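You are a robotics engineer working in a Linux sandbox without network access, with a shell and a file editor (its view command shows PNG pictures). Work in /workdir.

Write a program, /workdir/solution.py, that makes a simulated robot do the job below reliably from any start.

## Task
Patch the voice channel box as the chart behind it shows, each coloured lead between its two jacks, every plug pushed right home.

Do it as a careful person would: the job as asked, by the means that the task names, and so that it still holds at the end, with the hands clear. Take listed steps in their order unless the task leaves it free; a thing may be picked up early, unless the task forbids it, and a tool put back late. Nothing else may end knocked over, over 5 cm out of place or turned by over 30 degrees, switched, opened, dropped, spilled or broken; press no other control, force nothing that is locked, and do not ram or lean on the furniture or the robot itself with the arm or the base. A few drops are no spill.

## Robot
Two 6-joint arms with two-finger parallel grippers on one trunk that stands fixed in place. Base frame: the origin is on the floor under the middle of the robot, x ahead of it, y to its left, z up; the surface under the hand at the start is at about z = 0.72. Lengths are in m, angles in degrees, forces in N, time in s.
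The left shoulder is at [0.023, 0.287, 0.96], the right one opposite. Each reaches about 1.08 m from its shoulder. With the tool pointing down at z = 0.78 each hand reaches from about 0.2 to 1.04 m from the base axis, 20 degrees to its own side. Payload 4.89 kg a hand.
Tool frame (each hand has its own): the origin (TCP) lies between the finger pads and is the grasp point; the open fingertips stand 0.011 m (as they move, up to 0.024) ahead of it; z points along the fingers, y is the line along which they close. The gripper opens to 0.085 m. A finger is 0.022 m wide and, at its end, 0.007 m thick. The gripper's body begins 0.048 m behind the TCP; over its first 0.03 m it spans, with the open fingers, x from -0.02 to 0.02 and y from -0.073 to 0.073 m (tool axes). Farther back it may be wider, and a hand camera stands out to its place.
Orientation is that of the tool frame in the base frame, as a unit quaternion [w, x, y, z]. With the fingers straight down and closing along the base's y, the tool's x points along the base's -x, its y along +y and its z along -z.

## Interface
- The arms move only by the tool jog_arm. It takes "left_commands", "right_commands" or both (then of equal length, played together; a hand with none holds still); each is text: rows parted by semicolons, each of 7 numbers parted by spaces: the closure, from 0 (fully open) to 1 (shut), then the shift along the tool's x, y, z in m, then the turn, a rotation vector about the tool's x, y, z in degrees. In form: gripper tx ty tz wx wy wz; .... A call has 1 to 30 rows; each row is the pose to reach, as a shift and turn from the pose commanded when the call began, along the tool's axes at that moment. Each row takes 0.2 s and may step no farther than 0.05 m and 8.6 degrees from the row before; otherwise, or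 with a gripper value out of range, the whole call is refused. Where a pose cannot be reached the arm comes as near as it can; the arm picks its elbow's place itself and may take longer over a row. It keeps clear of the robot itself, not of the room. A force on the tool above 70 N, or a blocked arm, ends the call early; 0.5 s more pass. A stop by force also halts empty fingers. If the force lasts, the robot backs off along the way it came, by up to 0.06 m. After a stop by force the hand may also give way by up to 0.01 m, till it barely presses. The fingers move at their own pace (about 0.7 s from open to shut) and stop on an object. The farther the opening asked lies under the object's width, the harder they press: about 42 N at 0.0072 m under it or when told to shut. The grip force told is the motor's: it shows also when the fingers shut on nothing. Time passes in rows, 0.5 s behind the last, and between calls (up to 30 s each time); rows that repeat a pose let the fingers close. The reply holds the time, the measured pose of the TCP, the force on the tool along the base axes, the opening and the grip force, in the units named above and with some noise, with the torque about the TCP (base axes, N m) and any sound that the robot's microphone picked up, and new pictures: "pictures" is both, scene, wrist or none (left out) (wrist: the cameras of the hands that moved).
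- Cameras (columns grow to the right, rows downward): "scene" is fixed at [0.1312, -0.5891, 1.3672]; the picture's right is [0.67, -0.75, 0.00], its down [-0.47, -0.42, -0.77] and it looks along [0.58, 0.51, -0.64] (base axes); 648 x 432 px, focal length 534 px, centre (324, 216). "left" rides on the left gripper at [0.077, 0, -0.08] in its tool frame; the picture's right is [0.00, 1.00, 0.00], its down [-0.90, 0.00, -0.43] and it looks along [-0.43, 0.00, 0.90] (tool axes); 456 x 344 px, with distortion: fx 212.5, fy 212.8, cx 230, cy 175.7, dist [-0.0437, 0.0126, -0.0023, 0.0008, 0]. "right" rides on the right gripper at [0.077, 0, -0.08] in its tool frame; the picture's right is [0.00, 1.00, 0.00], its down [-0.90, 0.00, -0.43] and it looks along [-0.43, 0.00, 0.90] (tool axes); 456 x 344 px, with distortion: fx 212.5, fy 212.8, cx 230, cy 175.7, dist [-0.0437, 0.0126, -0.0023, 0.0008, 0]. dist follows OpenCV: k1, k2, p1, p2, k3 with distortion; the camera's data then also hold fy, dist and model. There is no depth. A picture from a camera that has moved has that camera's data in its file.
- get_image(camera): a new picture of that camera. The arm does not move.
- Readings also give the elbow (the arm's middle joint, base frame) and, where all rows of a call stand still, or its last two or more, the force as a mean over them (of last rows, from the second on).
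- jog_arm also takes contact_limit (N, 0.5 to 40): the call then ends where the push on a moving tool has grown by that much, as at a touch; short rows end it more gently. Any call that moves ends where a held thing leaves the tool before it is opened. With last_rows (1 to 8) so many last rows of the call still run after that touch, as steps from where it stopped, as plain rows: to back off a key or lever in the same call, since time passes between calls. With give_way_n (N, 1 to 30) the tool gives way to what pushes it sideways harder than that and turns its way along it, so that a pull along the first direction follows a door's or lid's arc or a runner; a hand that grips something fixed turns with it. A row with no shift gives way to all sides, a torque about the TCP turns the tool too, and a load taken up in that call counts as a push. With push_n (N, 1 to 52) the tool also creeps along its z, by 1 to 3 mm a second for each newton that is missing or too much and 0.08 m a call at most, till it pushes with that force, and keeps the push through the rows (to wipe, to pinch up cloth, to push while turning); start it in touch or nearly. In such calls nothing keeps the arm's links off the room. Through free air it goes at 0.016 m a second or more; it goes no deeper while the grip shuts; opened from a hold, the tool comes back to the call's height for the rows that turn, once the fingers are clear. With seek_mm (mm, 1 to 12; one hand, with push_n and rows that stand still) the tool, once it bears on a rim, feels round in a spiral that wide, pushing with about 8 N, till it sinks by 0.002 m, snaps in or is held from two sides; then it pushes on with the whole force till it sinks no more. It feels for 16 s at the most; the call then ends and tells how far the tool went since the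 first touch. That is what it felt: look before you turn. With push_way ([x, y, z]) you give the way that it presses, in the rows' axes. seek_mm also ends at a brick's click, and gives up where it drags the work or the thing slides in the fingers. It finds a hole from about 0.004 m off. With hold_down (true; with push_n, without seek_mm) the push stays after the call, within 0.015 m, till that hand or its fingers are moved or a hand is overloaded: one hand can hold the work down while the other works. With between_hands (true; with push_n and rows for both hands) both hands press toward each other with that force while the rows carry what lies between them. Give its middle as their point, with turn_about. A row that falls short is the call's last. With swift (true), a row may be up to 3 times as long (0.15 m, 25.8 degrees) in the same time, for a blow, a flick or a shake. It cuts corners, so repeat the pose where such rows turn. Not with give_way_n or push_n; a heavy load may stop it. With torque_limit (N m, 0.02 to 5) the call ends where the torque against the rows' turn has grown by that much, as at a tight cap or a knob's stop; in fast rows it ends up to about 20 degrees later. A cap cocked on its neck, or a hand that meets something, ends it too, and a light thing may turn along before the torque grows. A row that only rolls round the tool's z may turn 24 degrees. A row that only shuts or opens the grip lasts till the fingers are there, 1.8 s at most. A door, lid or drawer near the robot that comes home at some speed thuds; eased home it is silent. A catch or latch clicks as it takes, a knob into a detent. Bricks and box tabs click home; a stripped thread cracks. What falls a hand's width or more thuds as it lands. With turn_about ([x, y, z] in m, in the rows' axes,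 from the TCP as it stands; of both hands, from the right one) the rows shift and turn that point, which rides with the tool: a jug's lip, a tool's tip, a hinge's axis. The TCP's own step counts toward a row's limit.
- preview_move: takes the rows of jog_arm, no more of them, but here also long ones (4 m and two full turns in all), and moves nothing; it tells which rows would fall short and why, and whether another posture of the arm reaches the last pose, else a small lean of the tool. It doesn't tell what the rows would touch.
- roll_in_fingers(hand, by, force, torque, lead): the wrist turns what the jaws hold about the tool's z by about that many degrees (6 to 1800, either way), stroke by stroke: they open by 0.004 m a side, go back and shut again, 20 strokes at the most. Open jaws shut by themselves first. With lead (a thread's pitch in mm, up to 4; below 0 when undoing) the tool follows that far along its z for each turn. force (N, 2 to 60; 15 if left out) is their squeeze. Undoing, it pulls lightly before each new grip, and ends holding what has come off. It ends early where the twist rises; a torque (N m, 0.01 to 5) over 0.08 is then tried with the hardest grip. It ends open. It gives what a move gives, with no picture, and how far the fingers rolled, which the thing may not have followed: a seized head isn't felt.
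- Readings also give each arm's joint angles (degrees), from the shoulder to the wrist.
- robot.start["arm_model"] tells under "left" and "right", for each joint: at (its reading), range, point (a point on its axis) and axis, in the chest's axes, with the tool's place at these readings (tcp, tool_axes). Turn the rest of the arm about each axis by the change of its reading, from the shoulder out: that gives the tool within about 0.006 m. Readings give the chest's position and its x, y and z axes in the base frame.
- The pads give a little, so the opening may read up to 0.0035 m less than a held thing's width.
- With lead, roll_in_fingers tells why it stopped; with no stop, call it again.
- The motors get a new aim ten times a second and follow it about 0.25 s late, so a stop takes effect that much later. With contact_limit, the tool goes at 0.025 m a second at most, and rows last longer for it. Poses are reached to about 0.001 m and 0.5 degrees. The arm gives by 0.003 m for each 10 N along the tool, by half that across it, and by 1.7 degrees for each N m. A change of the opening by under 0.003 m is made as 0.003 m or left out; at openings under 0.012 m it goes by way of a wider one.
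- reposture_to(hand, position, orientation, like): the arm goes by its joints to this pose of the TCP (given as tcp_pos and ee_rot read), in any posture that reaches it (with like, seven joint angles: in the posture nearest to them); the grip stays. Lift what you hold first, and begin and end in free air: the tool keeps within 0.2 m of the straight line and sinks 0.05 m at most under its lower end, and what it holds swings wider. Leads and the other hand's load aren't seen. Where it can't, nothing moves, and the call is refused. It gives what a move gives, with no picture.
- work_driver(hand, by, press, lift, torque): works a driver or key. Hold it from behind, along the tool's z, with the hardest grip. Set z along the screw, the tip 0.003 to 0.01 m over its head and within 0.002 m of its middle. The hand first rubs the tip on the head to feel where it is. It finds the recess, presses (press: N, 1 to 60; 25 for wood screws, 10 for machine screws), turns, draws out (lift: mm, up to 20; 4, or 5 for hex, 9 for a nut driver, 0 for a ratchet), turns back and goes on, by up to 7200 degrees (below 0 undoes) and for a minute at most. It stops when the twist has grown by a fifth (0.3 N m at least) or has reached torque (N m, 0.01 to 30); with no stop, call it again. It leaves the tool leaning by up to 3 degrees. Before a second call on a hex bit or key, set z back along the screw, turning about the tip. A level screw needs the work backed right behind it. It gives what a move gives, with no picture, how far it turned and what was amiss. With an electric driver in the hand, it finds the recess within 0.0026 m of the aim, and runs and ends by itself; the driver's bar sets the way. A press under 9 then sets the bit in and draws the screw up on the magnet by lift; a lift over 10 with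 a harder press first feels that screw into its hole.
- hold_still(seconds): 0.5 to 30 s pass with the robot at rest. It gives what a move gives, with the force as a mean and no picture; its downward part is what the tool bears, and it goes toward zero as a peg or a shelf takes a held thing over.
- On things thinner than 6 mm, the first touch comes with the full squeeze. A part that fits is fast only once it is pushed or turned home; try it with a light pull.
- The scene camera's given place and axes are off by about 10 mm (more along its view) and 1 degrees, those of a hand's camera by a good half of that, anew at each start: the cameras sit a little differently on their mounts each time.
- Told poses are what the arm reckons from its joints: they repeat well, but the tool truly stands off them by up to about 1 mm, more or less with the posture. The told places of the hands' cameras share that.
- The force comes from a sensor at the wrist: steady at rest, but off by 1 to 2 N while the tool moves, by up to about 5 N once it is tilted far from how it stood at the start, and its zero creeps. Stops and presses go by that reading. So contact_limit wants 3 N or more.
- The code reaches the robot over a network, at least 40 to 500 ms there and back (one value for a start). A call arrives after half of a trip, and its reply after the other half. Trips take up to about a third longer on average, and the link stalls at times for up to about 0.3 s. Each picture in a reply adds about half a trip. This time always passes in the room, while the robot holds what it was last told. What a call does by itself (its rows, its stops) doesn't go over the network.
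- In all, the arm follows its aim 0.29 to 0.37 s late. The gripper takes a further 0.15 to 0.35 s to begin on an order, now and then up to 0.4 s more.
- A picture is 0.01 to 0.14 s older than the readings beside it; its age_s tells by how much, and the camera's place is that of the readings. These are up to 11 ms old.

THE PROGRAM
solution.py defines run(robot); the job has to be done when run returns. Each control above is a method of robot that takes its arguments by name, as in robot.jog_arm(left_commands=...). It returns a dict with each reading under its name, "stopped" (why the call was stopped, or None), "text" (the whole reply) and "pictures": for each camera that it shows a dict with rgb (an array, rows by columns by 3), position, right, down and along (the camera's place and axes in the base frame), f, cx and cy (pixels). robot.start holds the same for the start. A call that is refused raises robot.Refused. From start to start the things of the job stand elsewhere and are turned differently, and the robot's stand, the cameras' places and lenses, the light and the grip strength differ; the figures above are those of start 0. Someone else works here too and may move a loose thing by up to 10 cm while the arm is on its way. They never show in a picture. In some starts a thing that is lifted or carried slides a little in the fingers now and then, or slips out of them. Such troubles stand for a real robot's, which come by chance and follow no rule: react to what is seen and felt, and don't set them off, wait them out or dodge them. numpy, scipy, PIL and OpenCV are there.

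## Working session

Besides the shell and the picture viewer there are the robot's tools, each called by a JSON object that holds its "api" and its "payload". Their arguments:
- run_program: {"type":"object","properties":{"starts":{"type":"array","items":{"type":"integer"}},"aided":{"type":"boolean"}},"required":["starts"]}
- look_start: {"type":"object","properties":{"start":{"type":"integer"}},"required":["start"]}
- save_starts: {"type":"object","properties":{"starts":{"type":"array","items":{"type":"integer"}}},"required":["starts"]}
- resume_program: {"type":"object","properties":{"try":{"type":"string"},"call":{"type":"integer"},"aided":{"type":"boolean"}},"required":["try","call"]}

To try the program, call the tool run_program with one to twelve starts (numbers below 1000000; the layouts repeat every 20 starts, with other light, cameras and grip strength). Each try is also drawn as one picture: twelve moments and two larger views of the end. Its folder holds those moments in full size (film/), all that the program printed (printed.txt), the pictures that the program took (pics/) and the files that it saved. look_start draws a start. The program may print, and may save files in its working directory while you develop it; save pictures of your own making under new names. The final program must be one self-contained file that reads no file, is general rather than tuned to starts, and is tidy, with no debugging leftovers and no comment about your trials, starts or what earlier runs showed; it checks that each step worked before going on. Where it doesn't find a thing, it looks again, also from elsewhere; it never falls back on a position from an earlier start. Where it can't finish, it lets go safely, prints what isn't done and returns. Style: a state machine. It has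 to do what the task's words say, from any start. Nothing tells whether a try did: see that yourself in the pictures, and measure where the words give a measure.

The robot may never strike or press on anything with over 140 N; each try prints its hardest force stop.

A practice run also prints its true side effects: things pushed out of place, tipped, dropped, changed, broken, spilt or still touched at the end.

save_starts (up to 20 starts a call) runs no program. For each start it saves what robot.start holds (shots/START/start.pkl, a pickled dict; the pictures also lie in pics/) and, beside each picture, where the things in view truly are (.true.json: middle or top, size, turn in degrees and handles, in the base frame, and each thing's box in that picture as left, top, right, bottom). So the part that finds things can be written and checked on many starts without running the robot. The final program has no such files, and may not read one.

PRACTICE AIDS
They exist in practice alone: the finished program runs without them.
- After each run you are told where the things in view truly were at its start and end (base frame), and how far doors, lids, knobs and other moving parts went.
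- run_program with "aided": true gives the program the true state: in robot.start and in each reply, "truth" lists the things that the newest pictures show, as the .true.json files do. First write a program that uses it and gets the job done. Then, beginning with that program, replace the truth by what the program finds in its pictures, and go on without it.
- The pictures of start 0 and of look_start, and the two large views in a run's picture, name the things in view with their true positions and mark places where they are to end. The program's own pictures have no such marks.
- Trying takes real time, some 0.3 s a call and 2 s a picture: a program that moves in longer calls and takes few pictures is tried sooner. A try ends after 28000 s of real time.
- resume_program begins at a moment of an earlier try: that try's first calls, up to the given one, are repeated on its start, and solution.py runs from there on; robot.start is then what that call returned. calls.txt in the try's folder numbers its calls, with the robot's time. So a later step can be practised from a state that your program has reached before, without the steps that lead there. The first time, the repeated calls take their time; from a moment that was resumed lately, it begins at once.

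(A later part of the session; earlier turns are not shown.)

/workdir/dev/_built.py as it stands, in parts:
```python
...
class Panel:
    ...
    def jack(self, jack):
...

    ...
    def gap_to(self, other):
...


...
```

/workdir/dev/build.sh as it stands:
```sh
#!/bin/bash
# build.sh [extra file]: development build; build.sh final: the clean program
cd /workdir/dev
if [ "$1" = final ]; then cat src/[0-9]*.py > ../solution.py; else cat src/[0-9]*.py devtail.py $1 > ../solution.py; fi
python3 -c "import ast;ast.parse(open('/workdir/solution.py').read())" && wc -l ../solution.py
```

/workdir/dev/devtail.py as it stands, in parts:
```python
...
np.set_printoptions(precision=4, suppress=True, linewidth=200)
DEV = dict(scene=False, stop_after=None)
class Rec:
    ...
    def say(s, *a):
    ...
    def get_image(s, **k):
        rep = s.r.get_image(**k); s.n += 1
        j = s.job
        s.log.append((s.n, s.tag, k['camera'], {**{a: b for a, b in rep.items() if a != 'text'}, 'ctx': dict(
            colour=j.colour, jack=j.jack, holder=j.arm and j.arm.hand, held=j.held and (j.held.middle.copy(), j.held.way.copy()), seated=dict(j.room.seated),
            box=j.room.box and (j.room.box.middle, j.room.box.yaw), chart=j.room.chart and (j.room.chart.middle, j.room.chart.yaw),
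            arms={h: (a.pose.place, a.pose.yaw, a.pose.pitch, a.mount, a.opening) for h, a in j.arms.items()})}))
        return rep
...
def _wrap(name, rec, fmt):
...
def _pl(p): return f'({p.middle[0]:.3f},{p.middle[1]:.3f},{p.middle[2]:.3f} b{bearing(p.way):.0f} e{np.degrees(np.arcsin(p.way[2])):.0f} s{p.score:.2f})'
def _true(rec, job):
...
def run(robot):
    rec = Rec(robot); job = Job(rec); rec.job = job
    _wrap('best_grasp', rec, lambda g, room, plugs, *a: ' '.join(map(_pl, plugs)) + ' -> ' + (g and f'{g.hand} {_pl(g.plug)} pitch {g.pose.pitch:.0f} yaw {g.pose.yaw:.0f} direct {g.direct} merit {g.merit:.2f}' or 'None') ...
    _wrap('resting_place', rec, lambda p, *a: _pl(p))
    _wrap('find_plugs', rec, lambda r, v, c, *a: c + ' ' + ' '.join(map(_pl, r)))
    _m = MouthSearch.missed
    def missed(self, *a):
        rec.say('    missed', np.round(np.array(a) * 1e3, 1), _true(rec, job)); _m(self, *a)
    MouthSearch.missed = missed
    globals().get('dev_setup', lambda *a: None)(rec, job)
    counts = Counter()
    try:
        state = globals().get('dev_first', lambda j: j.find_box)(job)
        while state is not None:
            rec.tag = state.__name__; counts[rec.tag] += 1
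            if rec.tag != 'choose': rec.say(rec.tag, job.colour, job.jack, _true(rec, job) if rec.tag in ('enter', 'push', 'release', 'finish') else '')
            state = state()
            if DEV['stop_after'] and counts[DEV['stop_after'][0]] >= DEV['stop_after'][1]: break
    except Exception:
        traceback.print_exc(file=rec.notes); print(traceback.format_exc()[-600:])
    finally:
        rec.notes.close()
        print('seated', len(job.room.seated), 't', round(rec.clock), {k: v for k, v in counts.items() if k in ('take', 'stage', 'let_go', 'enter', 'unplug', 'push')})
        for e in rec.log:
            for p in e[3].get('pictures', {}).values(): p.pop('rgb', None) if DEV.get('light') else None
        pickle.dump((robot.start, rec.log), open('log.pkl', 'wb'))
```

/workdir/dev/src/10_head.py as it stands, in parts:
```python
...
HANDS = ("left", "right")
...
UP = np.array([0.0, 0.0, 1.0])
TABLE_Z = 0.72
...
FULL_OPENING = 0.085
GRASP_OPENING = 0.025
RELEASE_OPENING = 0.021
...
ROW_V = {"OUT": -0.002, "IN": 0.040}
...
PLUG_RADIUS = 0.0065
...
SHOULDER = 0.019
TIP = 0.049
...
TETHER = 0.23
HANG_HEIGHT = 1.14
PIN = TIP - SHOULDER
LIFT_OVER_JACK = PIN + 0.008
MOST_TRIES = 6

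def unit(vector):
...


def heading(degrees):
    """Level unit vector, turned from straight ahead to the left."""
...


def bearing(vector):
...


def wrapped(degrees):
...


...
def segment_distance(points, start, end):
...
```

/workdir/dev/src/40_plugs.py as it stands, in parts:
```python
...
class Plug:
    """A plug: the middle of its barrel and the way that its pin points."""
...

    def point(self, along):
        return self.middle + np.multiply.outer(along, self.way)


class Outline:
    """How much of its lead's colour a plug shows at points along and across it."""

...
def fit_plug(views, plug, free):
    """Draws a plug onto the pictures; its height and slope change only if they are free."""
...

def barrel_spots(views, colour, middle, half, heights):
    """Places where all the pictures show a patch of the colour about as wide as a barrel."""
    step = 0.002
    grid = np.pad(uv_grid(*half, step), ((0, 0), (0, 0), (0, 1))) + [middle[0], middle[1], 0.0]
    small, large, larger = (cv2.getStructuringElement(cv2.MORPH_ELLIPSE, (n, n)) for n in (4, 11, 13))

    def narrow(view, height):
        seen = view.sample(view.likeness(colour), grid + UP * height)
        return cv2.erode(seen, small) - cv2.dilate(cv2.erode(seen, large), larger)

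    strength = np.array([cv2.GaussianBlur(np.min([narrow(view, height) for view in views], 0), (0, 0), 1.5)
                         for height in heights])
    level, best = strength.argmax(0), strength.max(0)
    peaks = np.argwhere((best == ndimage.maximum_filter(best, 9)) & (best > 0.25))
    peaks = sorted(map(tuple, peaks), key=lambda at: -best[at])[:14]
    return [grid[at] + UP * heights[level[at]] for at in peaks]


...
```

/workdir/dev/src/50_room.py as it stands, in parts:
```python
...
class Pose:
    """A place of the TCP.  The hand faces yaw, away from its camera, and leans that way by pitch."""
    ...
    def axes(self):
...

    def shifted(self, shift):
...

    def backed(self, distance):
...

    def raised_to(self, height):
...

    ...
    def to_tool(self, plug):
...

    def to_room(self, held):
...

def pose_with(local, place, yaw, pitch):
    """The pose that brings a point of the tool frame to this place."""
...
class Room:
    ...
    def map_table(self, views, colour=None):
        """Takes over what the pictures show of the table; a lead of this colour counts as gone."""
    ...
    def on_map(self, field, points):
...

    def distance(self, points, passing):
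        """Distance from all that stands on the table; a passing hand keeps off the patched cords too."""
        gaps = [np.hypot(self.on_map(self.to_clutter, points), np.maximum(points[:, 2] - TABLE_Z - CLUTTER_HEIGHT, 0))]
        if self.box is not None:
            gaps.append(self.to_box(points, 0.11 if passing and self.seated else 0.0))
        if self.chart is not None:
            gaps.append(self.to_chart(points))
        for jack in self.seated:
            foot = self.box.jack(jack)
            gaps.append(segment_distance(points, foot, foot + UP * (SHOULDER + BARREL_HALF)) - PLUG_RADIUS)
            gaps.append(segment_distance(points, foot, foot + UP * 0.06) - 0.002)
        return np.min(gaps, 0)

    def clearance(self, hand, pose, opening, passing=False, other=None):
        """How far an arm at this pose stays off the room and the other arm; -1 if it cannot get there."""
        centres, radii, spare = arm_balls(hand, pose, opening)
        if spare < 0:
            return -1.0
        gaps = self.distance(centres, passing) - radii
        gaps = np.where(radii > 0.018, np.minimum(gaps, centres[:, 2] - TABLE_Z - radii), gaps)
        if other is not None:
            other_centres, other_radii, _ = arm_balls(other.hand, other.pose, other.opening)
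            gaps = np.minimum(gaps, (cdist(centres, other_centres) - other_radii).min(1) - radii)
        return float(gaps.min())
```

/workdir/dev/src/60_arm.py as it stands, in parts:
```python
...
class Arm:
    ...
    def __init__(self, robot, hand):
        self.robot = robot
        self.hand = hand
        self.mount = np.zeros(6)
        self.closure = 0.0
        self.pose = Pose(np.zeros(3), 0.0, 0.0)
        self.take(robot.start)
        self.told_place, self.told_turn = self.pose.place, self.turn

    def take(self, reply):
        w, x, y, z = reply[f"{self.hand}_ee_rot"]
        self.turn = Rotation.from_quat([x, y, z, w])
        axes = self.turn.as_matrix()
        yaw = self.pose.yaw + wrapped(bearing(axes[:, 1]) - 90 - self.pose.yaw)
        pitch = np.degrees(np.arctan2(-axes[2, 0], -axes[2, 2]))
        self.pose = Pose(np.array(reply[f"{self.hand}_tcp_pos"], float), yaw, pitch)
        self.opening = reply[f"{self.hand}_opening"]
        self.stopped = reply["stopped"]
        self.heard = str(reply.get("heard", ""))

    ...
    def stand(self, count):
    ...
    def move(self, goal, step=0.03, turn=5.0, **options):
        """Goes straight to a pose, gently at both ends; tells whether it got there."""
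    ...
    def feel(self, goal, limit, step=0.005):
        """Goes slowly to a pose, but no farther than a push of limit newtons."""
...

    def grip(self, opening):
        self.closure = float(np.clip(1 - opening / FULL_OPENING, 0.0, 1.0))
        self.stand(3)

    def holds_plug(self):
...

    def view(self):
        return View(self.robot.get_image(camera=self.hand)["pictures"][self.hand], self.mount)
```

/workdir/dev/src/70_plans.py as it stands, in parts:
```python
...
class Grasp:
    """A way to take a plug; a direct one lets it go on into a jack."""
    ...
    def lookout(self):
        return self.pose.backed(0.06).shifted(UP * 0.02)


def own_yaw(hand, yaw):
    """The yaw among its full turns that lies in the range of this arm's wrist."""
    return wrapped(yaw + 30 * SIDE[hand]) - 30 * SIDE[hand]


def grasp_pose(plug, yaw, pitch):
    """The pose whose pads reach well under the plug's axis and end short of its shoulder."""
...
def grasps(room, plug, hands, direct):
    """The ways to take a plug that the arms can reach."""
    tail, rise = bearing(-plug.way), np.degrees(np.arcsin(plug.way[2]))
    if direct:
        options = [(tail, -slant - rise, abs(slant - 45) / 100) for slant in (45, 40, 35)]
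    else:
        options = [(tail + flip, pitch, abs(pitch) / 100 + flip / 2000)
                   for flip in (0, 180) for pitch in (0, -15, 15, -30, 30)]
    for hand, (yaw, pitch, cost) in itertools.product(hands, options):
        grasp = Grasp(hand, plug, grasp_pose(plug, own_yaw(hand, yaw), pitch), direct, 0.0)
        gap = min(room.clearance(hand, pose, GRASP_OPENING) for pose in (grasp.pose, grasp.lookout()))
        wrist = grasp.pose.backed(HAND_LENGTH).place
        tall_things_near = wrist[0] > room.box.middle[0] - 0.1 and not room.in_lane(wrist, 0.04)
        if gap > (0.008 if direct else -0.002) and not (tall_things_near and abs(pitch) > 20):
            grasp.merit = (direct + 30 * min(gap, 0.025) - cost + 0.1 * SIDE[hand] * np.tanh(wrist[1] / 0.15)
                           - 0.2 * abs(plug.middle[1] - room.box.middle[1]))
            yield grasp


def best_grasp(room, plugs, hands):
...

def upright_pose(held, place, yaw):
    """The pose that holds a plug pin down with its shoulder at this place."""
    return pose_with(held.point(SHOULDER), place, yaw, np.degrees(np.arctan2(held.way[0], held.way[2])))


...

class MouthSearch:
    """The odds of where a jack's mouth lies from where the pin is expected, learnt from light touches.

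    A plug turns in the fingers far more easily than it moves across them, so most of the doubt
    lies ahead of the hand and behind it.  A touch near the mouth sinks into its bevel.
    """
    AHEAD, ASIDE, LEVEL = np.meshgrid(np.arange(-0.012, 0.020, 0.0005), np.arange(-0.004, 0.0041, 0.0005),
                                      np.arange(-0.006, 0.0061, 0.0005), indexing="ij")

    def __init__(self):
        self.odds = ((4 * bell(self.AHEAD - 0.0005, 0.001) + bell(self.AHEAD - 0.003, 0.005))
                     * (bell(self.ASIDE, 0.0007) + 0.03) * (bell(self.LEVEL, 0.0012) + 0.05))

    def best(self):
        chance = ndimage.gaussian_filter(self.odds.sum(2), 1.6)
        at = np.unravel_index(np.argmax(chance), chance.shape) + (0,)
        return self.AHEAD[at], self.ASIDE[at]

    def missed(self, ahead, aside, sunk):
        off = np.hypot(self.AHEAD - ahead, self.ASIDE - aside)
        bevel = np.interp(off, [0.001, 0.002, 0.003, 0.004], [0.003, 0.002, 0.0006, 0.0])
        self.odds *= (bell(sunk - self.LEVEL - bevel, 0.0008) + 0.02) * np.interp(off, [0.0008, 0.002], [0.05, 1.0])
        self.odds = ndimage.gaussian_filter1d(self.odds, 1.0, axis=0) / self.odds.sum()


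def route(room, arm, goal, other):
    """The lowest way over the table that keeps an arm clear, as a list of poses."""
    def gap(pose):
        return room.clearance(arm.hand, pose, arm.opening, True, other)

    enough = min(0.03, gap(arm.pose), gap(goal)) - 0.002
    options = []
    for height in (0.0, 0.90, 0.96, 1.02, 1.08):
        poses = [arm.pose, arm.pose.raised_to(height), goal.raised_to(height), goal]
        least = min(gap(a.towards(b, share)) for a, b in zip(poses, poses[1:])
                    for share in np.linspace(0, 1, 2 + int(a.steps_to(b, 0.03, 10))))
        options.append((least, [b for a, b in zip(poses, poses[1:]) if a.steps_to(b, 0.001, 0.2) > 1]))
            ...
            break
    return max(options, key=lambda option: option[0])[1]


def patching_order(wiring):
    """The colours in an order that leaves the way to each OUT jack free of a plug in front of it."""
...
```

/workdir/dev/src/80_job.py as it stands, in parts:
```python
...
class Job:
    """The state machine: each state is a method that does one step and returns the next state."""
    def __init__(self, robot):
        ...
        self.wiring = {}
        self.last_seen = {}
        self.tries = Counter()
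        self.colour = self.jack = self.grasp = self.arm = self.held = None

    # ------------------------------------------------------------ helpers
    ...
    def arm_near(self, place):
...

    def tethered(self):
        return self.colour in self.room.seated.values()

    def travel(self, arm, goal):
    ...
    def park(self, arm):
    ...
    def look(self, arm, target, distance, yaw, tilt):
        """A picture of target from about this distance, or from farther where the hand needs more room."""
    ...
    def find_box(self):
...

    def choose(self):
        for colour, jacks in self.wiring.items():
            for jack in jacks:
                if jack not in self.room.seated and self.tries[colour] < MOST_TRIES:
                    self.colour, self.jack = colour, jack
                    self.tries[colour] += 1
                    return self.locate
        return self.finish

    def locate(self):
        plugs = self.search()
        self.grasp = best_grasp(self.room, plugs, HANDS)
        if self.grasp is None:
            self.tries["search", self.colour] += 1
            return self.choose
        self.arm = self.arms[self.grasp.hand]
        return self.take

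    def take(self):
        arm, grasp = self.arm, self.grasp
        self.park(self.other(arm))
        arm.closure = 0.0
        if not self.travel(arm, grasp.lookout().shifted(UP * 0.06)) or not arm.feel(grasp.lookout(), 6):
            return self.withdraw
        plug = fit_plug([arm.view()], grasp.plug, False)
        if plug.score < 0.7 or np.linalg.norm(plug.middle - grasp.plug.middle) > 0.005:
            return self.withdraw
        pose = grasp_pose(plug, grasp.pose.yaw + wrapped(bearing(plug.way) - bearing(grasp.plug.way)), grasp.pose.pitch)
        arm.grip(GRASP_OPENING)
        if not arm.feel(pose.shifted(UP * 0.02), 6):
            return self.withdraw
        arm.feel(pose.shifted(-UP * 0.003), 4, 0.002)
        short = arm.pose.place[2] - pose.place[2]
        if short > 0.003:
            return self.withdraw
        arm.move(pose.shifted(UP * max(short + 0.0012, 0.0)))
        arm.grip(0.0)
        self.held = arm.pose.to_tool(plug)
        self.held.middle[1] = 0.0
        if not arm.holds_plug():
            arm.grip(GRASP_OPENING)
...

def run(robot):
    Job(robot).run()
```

View /workdir/dev/z2.png

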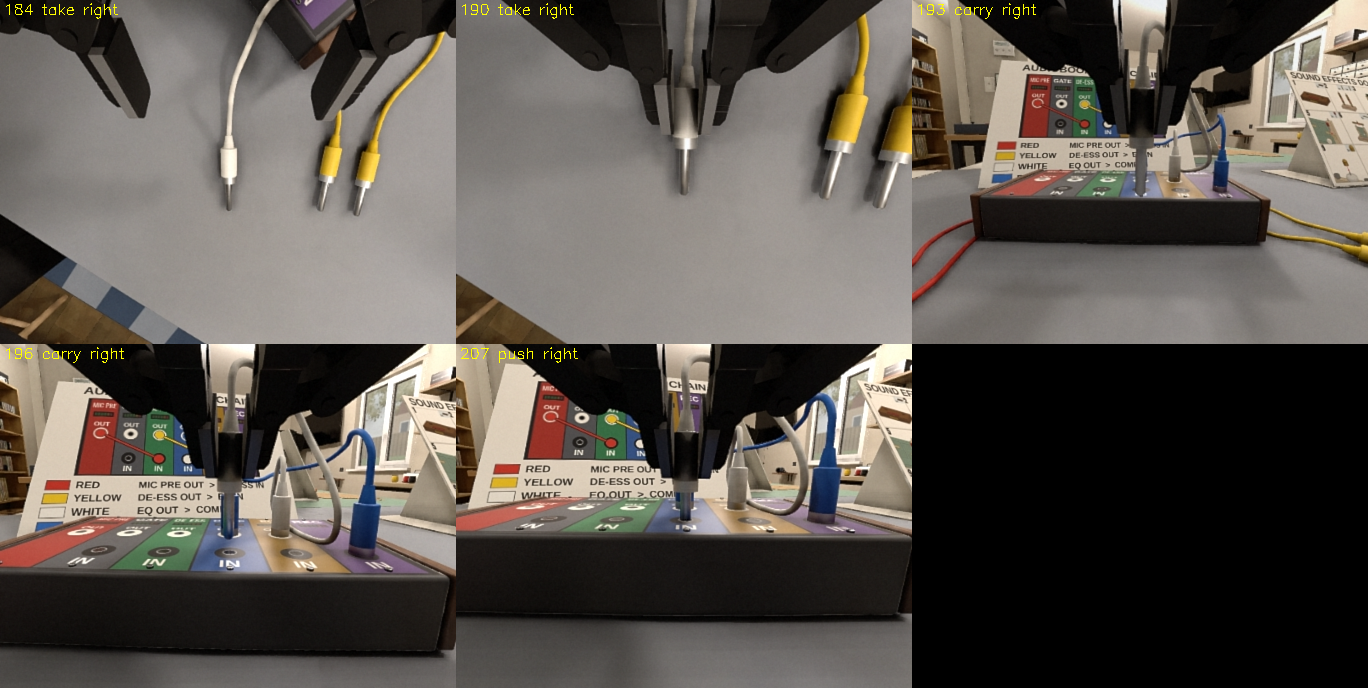

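View /workdir/dev/z3.png

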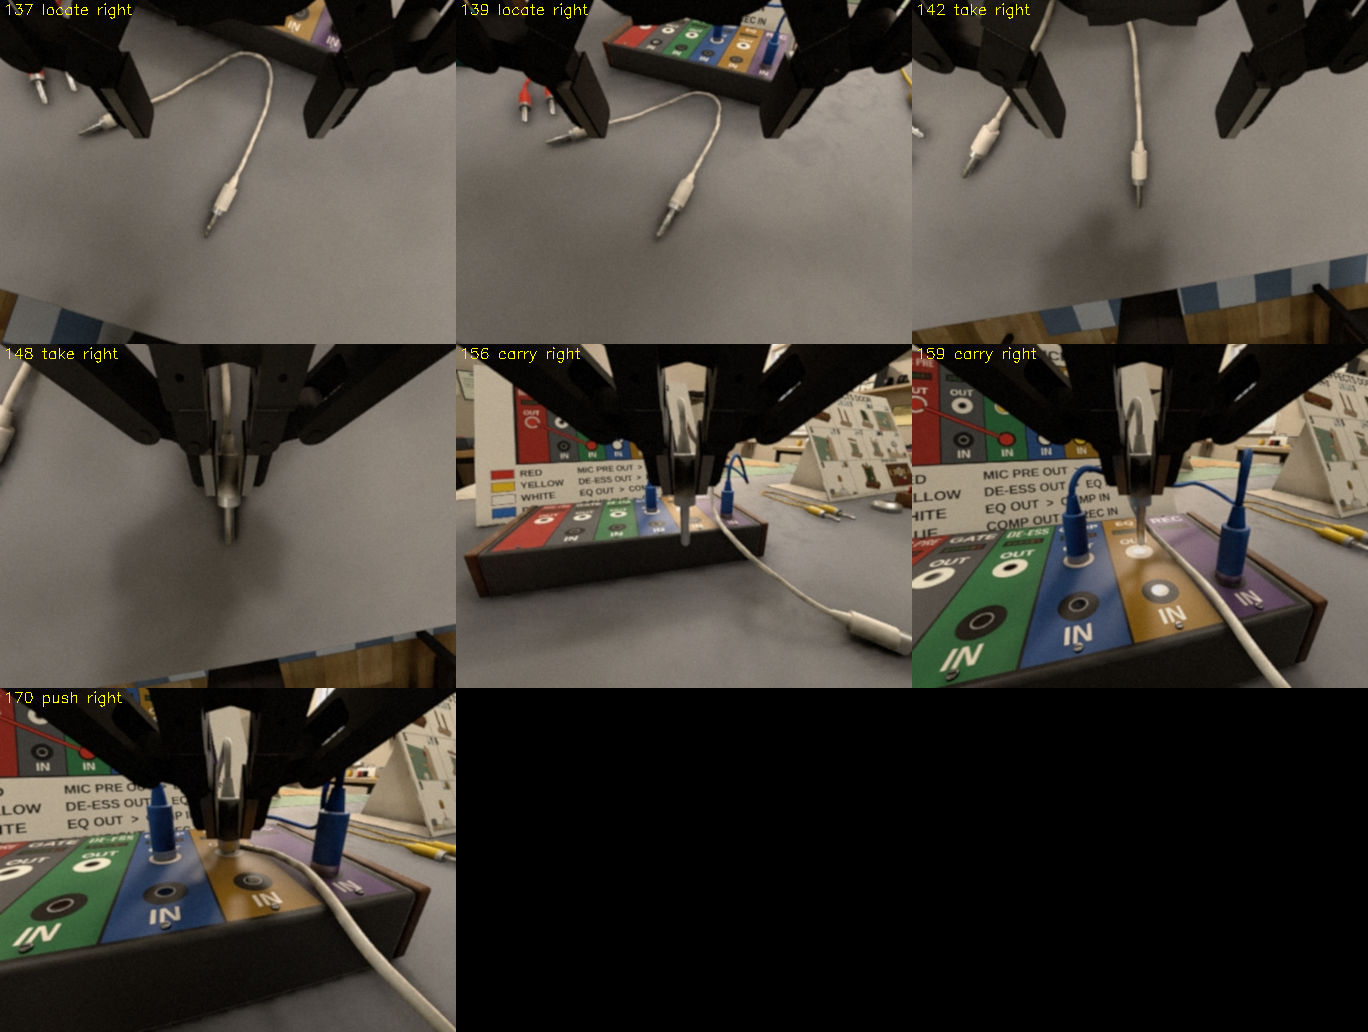

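```bash
cd /workdir/dev && cp -r src src_v1 && python3 - <<'EOF'
import re
def sub(path, old, new):
    s=open(path).read(); assert s.count(old)==1, (path, old, s.count(old)); open(path,'w').write(s.replace(old,new))
sub('src/10_head.py','MOST_TRIES = 6','MOST_TRIES = 12')
sub('src/60_arm.py','''        self.closure = 0.0
        self.pose''','''        self.closure = 0.0
        self.heard = ""
        self.pose''')
sub('src/60_arm.py','self.heard = str(reply.get("heard", ""))','self.heard += str(reply.get("heard", ""))')
sub('src/60_arm.py','''    def grip(self, opening):''','''    def feel_along(self, poses, limit):
        return all(self.feel(pose, limit) for pose in poses)

    def grip(self, opening):''')
sub('src/60_arm.py','''    def view(self):''','''    def holds_something(self):
        return self.closure == 1.0 and self.opening > 0.0015

    def view(self):''')
sub('src/40_plugs.py','''    def point(self, along):
        return self.middle + np.multiply.outer(along, self.way)
''','''    def point(self, along):
        return self.middle + np.multiply.outer(along, self.way)

    def rise(self):
        return float(np.degrees(np.arcsin(self.way[2])))
''')
sub('src/40_plugs.py','''def barrel_spots(''','''def measure_plug(views, plug):
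    """A plug as pictures from both its sides show it; one that is all but level lies flat on the table."""
    free = fit_plug(views, fit_plug(views, plug, True), True)
    if free.middle[2] > TABLE_Z + PLUG_RADIUS + 0.0012 or abs(free.rise()) > 5:
        return free
    flat = Plug(plug.colour, np.r_[free.middle[:2], TABLE_Z + PLUG_RADIUS], heading(bearing(free.way)))
    return fit_plug(views, flat, False)


def barrel_spots(''')
s=open('src/70_plans.py').read()
s=s.replace('''    tail, rise = bearing(-plug.way), np.degrees(np.arcsin(plug.way[2]))
    if direct:
        options = [(tail, -slant - rise, abs(slant - 45) / 100) for slant in (45, 40, 35)]''','''    tail = bearing(-plug.way)
    if direct:
        options = [(tail, -slant - plug.rise(), abs(slant - 45) / 30) for slant in (45, 40, 35)]''')
a=s.index('def upright_pose('); b=s.index('class MouthSearch')
s=s[:a]+'''def side_lookouts(room, grasp):
    """Poses that show a plug from both sides of the hand's way to it."""
    for side in (-1, 1):
        poses = [grasp.lookout().shifted(heading(grasp.pose.yaw + 90) * side * 0.07 + UP * height)
                 for height in (0.03, 0.06, 0.10)]
        yield from [pose for pose in poses if room.clearance(grasp.hand, pose, FULL_OPENING) > 0.025][:1]


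def squarely_held(colour):
    """A plug in the tool frame, as a faultless direct grasp holds it."""
    plug = Plug(colour, np.zeros(3), heading(180))
    return grasp_pose(plug, 0.0, -45.0).to_tool(plug)


def upright_pose(held, place, yaw):
    """The pose that holds a plug pin down with its shoulder at this place."""
    return pose_with(held.point(SHOULDER), place, yaw, np.degrees(np.arctan2(held.way[0], held.way[2])))


def seats(room, hand, held, jack):
    """Poses with the plug home in its jack, each with a merit for keeping off the other plugs."""
    for turn in range(-45, 46, 5):
        pose = upright_pose(held, room.box.jack(jack), room.box.yaw + turn)
        way_in = [pose.shifted(UP * LIFT_OVER_JACK - heading(pose.yaw) * back) for back in (0.0, 0.02, 0.04)]
        gap = min(room.clearance(hand, at, RELEASE_OPENING, but=jack) for at in [pose, pose.backed(0.02)] + way_in)
        yield 400 * min(gap, 0.005) - abs(turn) / 100, pose


def resting_places(room, colour, jack):
    """Places for a plug within its cord's reach of a jack, each with a merit for being bare and easy to grasp."""
    anchor = room.box.jack(jack)
    for turn in range(-66, 67, 6):
        way = heading(room.box.yaw + 180 + turn)
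        plug = Plug(colour, anchor + way * TETHER + UP * (TABLE_Z + PLUG_RADIUS - anchor[2]), way)
        free = room.on_map(room.to_anything, plug.point(np.linspace(-0.05, TIP, 8))).min()
        off_plugs = min([segment_distance(room.box.jack(other), anchor, anchor + way * TETHER)
                         for other in room.seated if other != jack] + [0.03])
        dragged = Plug(colour, plug.point(-0.02), way)
        direct = max((grasp.merit for grasp in grasps(room, dragged, HANDS, True)), default=0.0)
        yield 30 * min(free, 0.04) + 20 * off_plugs + direct - abs(turn) / 200, plug


def best_of(options):
    return max(options, key=lambda option: option[0])[1]


def seat_and_rest(room, hand, held, jack):
    """A seat for a lead's first plug and a place for the other one, to which the cord runs well aside of the pin."""
    pairs = itertools.product(seats(room, hand, held, jack), resting_places(room, held.colour, jack))
    return best_of((seat_merit + rest_merit + min(abs(wrapped(bearing(-rest.way) - seat.yaw)), 70) / 25, (seat, rest))
                   for (seat_merit, seat), (rest_merit, rest) in pairs)


'''+s[b:]
s=s.replace('np.arange(-0.012, 0.020, 0.0005), np.arange(-0.004, 0.0041, 0.0005)','np.arange(-0.008, 0.0101, 0.0005), np.arange(-0.003, 0.0031, 0.0005)')
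s=s.replace('''    return max(options, key=lambda option: option[0])[1]


def patching_order''','''    return best_of(options)


def patching_order''')
open('src/70_plans.py','w').write(s)
sub('src/50_room.py','def distance(self, points, passing):','def distance(self, points, passing, but):')
sub('src/50_room.py','for jack in self.seated:\n            foot','for jack in set(self.seated) - {but}:\n            foot')
sub('src/50_room.py','passing=False, other=None):','passing=False, other=None, but=None):')
sub('src/50_room.py','self.distance(centres, passing) - radii','self.distance(centres, passing, but) - radii')

s=open('src/80_job.py').read()
s=s.replace('''        self.last_seen = {}
        self.tries = Counter()
        self.colour = self.jack = self.grasp = self.arm = self.held = None
''','''        self.home = set()
        self.last_seen = {}
        self.tries = Counter()
        self.colour = self.jack = self.grasp = self.arm = self.held = self.seat = self.once_gripped = None
''')
s=s.replace('''    def tethered(self):
        return self.colour in self.room.seated.values()
''','''    def anchor(self):
        """The jack in which the other plug of the lead in work stands, or None."""
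        return next((jack for jack in self.wiring[self.colour] if jack in self.room.seated and jack != self.jack), None)

    def depth(self):
        """How far the held plug's tip should be under the panel."""
        return self.seat.place[2] + PIN - self.arm.pose.place[2]

    def before_box(self):
        """The pose in front of the box from which the hand goes to its seat."""
        return self.seat.shifted(UP * 0.05 - heading(self.seat.yaw) * (0.13 - ROW_V[self.jack[0]]))
''')
a=s.index('    def choose(self):')
s=s[:a]+'''    def choose(self):
        """Picks the next jack: a lead's empty ones first, then those whose plug is not home."""
        for colour, jacks in self.wiring.items():
            left = sorted((jack for jack in jacks if jack not in self.home),
                          key=lambda jack: (jack in self.room.seated, jack[0] != FIRST_ROW))
            if left and self.tries[colour] < MOST_TRIES:
                self.colour, self.jack = colour, left[0]
                self.tries[colour] += 1
                self.tries["regrip"] = 0
                return self.check_box
        return self.finish

    def check_box(self):
        """Looks at the box, which may have been moved, and at the table in front of it."""
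        box = self.room.box
        arm = self.arm_near(self.last_seen.get(self.colour, box.middle))
        view = self.look(arm, box.middle - heading(box.yaw) * 0.05, 0.36, box.yaw, 22)
        self.room.map_table([view], self.colour)
        panel = find_box(view, box)
        if panel is None or panel.gap_to(box) > 0.0015:
            return self.measure_box
        return self.fetch()

    def measure_box(self):
        for (yaw, tilt), arm in itertools.product(((0, 15), (30, 25), (-30, 25)), self.arms.values()):
            rough = find_box(self.look(arm, self.room.box.middle, 0.40, yaw, tilt))
            panel = rough and find_box(self.look(arm, rough.middle, 0.24, rough.yaw + yaw, tilt), rough)
            if panel is not None:
                self.room.box = panel
                break
        return self.fetch()

    def fetch(self):
        self.once_gripped = self.push
        return self.reach_in if self.jack in self.room.seated else self.locate

    def locate(self):
        self.grasp = best_grasp(self.room, self.search(), HANDS)
        if self.grasp is not None:
            self.arm = self.arms[self.grasp.hand]
            return self.aim
        self.tries["search", self.colour] += 1
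        if self.anchor() is not None and self.tries["search", self.colour] % 2 == 0:
            self.jack, self.once_gripped = self.anchor(), self.unplug
            return self.reach_in
        return self.choose

    def aim(self):
        """Measures the chosen plug from close by and brings the open hand before it."""
        arm, grasp = self.arm, self.grasp
        self.park(self.other(arm))
        arm.closure = 0.0
        views = [arm.view() for pose in side_lookouts(self.room, grasp) if self.travel(arm, pose)]
        if not self.travel(arm, grasp.lookout().shifted(UP * 0.04)) or not arm.feel(grasp.lookout(), 6):
            return self.withdraw
        views.append(arm.view())
        plug = measure_plug(views, grasp.plug) if len(views) > 1 else fit_plug(views, grasp.plug, False)
        if plug.score < 0.7 or np.linalg.norm(plug.middle - grasp.plug.middle) > 0.012:
            return self.withdraw
        self.grasp = grasp.fitted_to(plug)
        return self.take

    def take(self):
        arm, pose = self.arm, self.grasp.pose
        arm.grip(GRASP_OPENING)
        if not arm.feel(pose.shifted(UP * 0.02), 6):
            return self.withdraw
        arm.feel(pose.shifted(-UP * 0.003), 4, 0.002)
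        short = arm.pose.place[2] - pose.place[2]
        if short > 0.004:
            return self.withdraw
        arm.move(pose.shifted(UP * max(short + 0.0012, 0.0)))
        arm.grip(0.0)
        self.held = arm.pose.to_tool(self.grasp.plug)
        self.held.middle[1] = 0.0
        if not arm.holds_something() or not arm.feel(arm.pose.shifted(UP * 0.06), 8):
            return self.let_go
        return self.carry if self.grasp.direct and arm.holds_plug() else self.stage

    def withdraw(self):
        self.arm.feel(self.arm.pose.backed(0.03).shifted(UP * 0.06), 8)
        return self.choose

    def let_go(self):
        self.last_seen[self.colour] = self.arm.pose.place * [1, 1, 0] + UP * TABLE_Z
        self.arm.grip(max(GRASP_OPENING, self.arm.opening + 0.01))
        return self.withdraw

    def put_down(self):
        """After a carry that was stopped: lowers what the hand still holds until it touches, and lets go."""
        arm = self.arm
        if arm.holds_something():
            lower = [arm.pose.shifted(-UP * drop) for drop in np.arange(0.0, arm.pose.place[2] - TABLE_Z, 0.01)]
            clear = list(itertools.takewhile(lambda pose: self.room.clearance(arm.hand, pose, arm.opening) > 0.01, lower))
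            arm.feel_along(clear[-1:], 5)
        return self.let_go

    def lay_other_end(self, goal, landing):
        """Lifts the lead clear of the table and lowers it till its other plug touches down at landing."""
        arm = self.arm
        here = arm.pose.place
        hang = Pose(np.r_[here[:2], HANG_HEIGHT], goal.yaw, goal.pitch)
        over = Pose(np.r_[landing[:2] - heading(goal.yaw)[:2] * 0.05, HANG_HEIGHT], goal.yaw, goal.pitch)
        if not (arm.feel_along([arm.pose.raised_to(0.95), hang], 12) and arm.move(over, 0.012)):
            return False
        arm.stand(10)
        return arm.move(over.shifted(UP * (TABLE_Z + 0.26 - HANG_HEIGHT)), 0.015)

    def stage(self):
        """Lays the held plug in front of the box, where it can be taken directly."""
        arm, held = self.arm, self.held
        rest = best_of(resting_places(self.room, self.colour, self.anchor() or self.jack))
        yaw = own_yaw(arm.hand, bearing(-rest.way * np.sign(held.way[0])))
        pitch = -np.degrees(np.arctan(held.way[2] / held.way[0]))
        goal = pose_with(held.middle, rest.middle, yaw, pitch)
        if self.anchor() is None:
            aside = np.sign(np.cross(rest.way, arm.pose.place - rest.middle)[2]) * np.cross(UP, rest.way)
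            lifted = self.lay_other_end(goal, rest.point(-0.04) + aside * 0.14)
        else:
            lifted = arm.feel_along([arm.pose.raised_to(0.90), goal.raised_to(0.90)], 12)
        if not (lifted and arm.feel(goal.shifted(UP * 0.04), 12)):
            return self.put_down
        arm.feel(goal.shifted(-UP * 0.002), 4)
        return self.let_go

    def carry(self):
        """Brings the held plug over its jack, with its cord out of the way."""
        arm, box = self.arm, self.room.box
        if self.anchor() is None:
            self.seat, rest = seat_and_rest(self.room, arm.hand, self.held, self.jack)
            self.last_seen[self.colour] = rest.middle
            if not self.lay_other_end(self.seat, rest.point(0.02)):
                return self.put_down
            way = [self.before_box(), self.seat.shifted(UP * LIFT_OVER_JACK - heading(self.seat.yaw) * 0.06)]
        else:
            self.seat = best_of(seats(self.room, arm.hand, self.held, self.jack))
            behind = heading(box.yaw) * (ROW_V[self.jack[0]] + 0.07)
            between = (box.jack(self.anchor()) - box.jack(self.jack)) @ box.axes()[0] * box.axes()[0] / 2
            way = [self.before_box().shifted(UP * 0.07), self.seat.shifted(between + behind / 2 + UP * 0.18),
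                   self.seat.shifted(between + behind + UP * 0.11), self.seat.shifted(UP * 0.09)]
        if arm.feel_along(way + [self.seat.shifted(UP * LIFT_OVER_JACK)], 12) and arm.holds_plug():
            return self.enter
        return self.back_out

    def back_out(self):
        """Takes a plug that would not go in away from the box, to be grasped anew."""
        arm = self.arm
        if not arm.holds_something():
            return self.let_go
        arm.feel_along([arm.pose.raised_to(self.seat.place[2] + 0.09), self.before_box().shifted(UP * 0.04)], 12)
        return self.stage

    def enter(self):
        """Feels for the jack's mouth; each try allows for another turn of the plug in the fingers."""
        arm, held, yaw = self.arm, self.held, self.seat.yaw
        search = MouthSearch()
        arm.heard = ""
        for _ in range(8):
            ahead, aside = search.best()
            self.held = Plug(held.colour, held.middle, Rotation.from_rotvec([0.0, ahead / TIP, 0.0]).apply(held.way))
            self.seat = upright_pose(self.held, self.room.box.jack(self.jack) + heading(yaw + 90) * aside, yaw)
            above = self.seat.shifted(UP * (PIN + 0.005))
            if not arm.feel(above, 9):
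                break
            arm.feel(above.shifted(-UP * 0.015), 9, 0.001)
            if self.depth() > 0.007:
                return self.push
            if not arm.holds_plug():
                break
            search.missed(ahead, aside, self.depth())
            arm.move(above)
        return self.back_out

    def push(self):
        arm = self.arm
        arm.feel(Pose(arm.told_place - UP * (PIN + 0.008 - self.depth()), self.seat.yaw, self.seat.pitch), 27, 0.002)
        depth = self.depth()
        if depth < 0.010 and arm.holds_plug():
            return self.back_out
        self.room.seated[self.jack] = self.colour
        if "snap" in arm.heard:
            self.home.add(self.jack)
            return self.release
        self.tries["regrip"] += 1
        return self.regrip if self.tries["regrip"] <= 2 else self.release

    def regrip(self):
        """Lets the plug stand in its jack and takes it anew, squarely and high enough to push it home."""
        arm = self.arm
        depth = min(self.depth(), 0.023)
        arm.grip(RELEASE_OPENING)
        self.held = squarely_held(self.colour)
        self.seat = upright_pose(self.held, self.room.box.jack(self.jack), self.seat.yaw)
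        arm.feel(self.seat.shifted(UP * (PIN - depth)), 8)
        self.once_gripped = self.push
        return self.grip_standing

    def reach_in(self):
        """Brings the open fingers round a plug that stands in its jack."""
        self.held = squarely_held(self.colour)
        self.arm, self.seat = best_of((merit, (arm, seat)) for arm in self.arms.values()
                                      for merit, seat in seats(self.room, arm.hand, self.held, self.jack))
        arm, around = self.arm, self.seat.shifted(UP * (0.0 if self.jack in self.home else 0.006))
        self.park(self.other(arm))
        arm.heard = ""
        if not self.travel(arm, self.before_box().shifted(UP * 0.08)):
            return self.withdraw
        arm.grip(GRASP_OPENING)
        if not arm.feel_along([around.backed(0.04).shifted(UP * 0.02 - heading(around.yaw) * 0.04),
                               around.backed(0.03), around], 8):
            return self.release
        return self.grip_standing

    def grip_standing(self):
        self.arm.grip(0.0)
        if self.arm.opening > 0.005:
            return self.once_gripped
        self.home.discard(self.jack)
        self.room.seated.pop(self.jack)
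        return self.release

    def unplug(self):
        """Draws a plug out again, so that its lead can be lifted and laid anew."""
        arm = self.arm
        if not arm.feel(self.seat.shifted(UP * LIFT_OVER_JACK), 35, 0.002):
            return self.release
        self.home.discard(self.jack)
        self.room.seated.pop(self.jack)
        return self.carry

    def release(self):
        arm = self.arm
        arm.grip(RELEASE_OPENING)
        arm.feel(arm.pose.backed(0.04), 8)
        arm.feel(arm.pose.shifted(UP * 0.03 - heading(arm.pose.yaw) * 0.06), 8)
        arm.feel(arm.pose.shifted(UP * 0.06 - heading(arm.pose.yaw) * 0.02), 8)
        return self.choose

    def finish(self):
        for arm in self.arms.values():
            self.park(arm)
        return None

    def run(self):
        state = self.find_box
        while state is not None:
            state = state()


def run(robot):
    Job(robot).run()
'''
open('src/80_job.py','w').write(s)
sub('src/70_plans.py','''        return self.pose.backed(0.06).shifted(UP * 0.02)
''','''        return self.pose.backed(0.06).shifted(UP * 0.02)

    def fitted_to(self, plug):
        """The same grasp on a better measure of its plug."""
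        yaw = self.pose.yaw + wrapped(bearing(plug.way) - bearing(self.plug.way))
        pitch = self.pose.pitch - self.direct * (plug.rise() - self.plug.rise())
        return Grasp(self.hand, plug, grasp_pose(plug, yaw, pitch), self.direct, self.merit)
''')
sub('src/10_head.py','MOST_TRIES = 12','MOST_TRIES = 12\nFIRST_ROW = "OUT"')

s=open('devtail.py').read()
s=s.replace("    _wrap('resting_place', rec, lambda p, *a: _pl(p))\n","""    _wrap('seat_and_rest', rec, lambda r, room, *a: f'turn {r[0].yaw - room.box.yaw:.0f} rest {_pl(r[1])} rel {wrapped(bearing(-r[1].way) - r[0].yaw):.0f}')
    _wrap('measure_plug', rec, lambda p, v, *a: f'{len(v)} {_pl(p)} ' + _near(rec, p))
""")
s=s.replace("def run(robot):\n","""def _near(rec, p):
    r = [e[3] for e in rec.log if 'truth' in e[3]]
    T = [t for t in r[-1]['truth'] if t['name'] == f'{p.colour} jumper plug'] if r else []
    if not T: return ''
    c = p.point(0.0135); t = min(T, key=lambda t: np.linalg.norm(t['centre'] - c)); d = (t['centre'] - c) * 1e3; side = unit(np.cross(UP, p.way))
    return f"err along {d @ p.way:.1f} side {d @ side:.1f} up {d @ np.cross(p.way, side):.1f} rise {t['tilt'] - 90 - p.rise():.0f}"
def run(robot):
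""")
s=s.replace("""            if rec.tag != 'choose': rec.say(rec.tag, job.colour, job.jack, _true(rec, job) if rec.tag in ('enter', 'push', 'release', 'finish') else '')
""","""            if rec.tag in DEV['peek'] and job.arm: job.arm.view()
            if rec.tag not in ('choose', 'check_box', 'aim', 'take', 'withdraw'): rec.say(rec.tag, job.colour, job.jack, _true(rec, job) if rec.tag in ('enter', 'push', 'release', 'regrip', 'grip_standing', 'back_out', 'unplug') else '')
""")
s=s.replace("DEV = dict(scene=False, stop_after=None)","DEV = dict(scene=False, stop_after=None, peek=('enter', 'regrip', 'back_out', 'put_down', 'grip_standing'))")
s=s.replace("print('seated', len(job.room.seated), 't', round(rec.clock), {k: v for k, v in counts.items() if k in ('take', 'stage', 'let_go', 'enter', 'unplug', 'push')})","print('home', len(job.home), 't', round(rec.clock), *[f'{k} {v}' for k, v in counts.items() if k in ('locate', 'stage', 'put_down', 'back_out', 'regrip', 'reach_in', 'unplug', 'measure_box', 'take_cord')])")
s=s.replace("seated=dict(j.room.seated),","seated=dict(j.room.seated), home=set(j.home), seat=j.seat and (j.seat.place, j.seat.yaw, j.seat.pitch), last_seen=dict(j.last_seen), covered=np.packbits(j.room.covered),")
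open('devtail.py','w').write(s)
EOF
./build.sh && python3 - <<'EOF'
import sys; sys.path.insert(0,'/workdir/dev')
from lib import *
h=squarely_held('red'); print(h)
for ahead in (0,0.005):
    hh=Plug('red',h.middle,Rotation.from_rotvec([0,ahead/TIP,0]).apply(h.way))
    p=upright_pose(hh,np.zeros(3),0); print(ahead,p, 'tip of unturned plug', p.to_room(h).point(TIP))
EOF
```

```text
1426 ../solution.py
Plug(colour='red', middle=array([-0.0057, -0.    ,  0.0218]), way=array([0.7071, 0.    , 0.7071]), score=0.0)
0 Pose(place=array([-0.0194, -0.    ,  0.0304]), yaw=0, pitch=np.float64(45.00000000000001)) tip of unturned plug [-0.    0.   -0.03]
0.005 Pose(place=array([-0.0205, -0.    ,  0.0284]), yaw=0, pitch=np.float64(50.846508113579844)) tip of unturned plug [ 0.005   0.     -0.0297]
```

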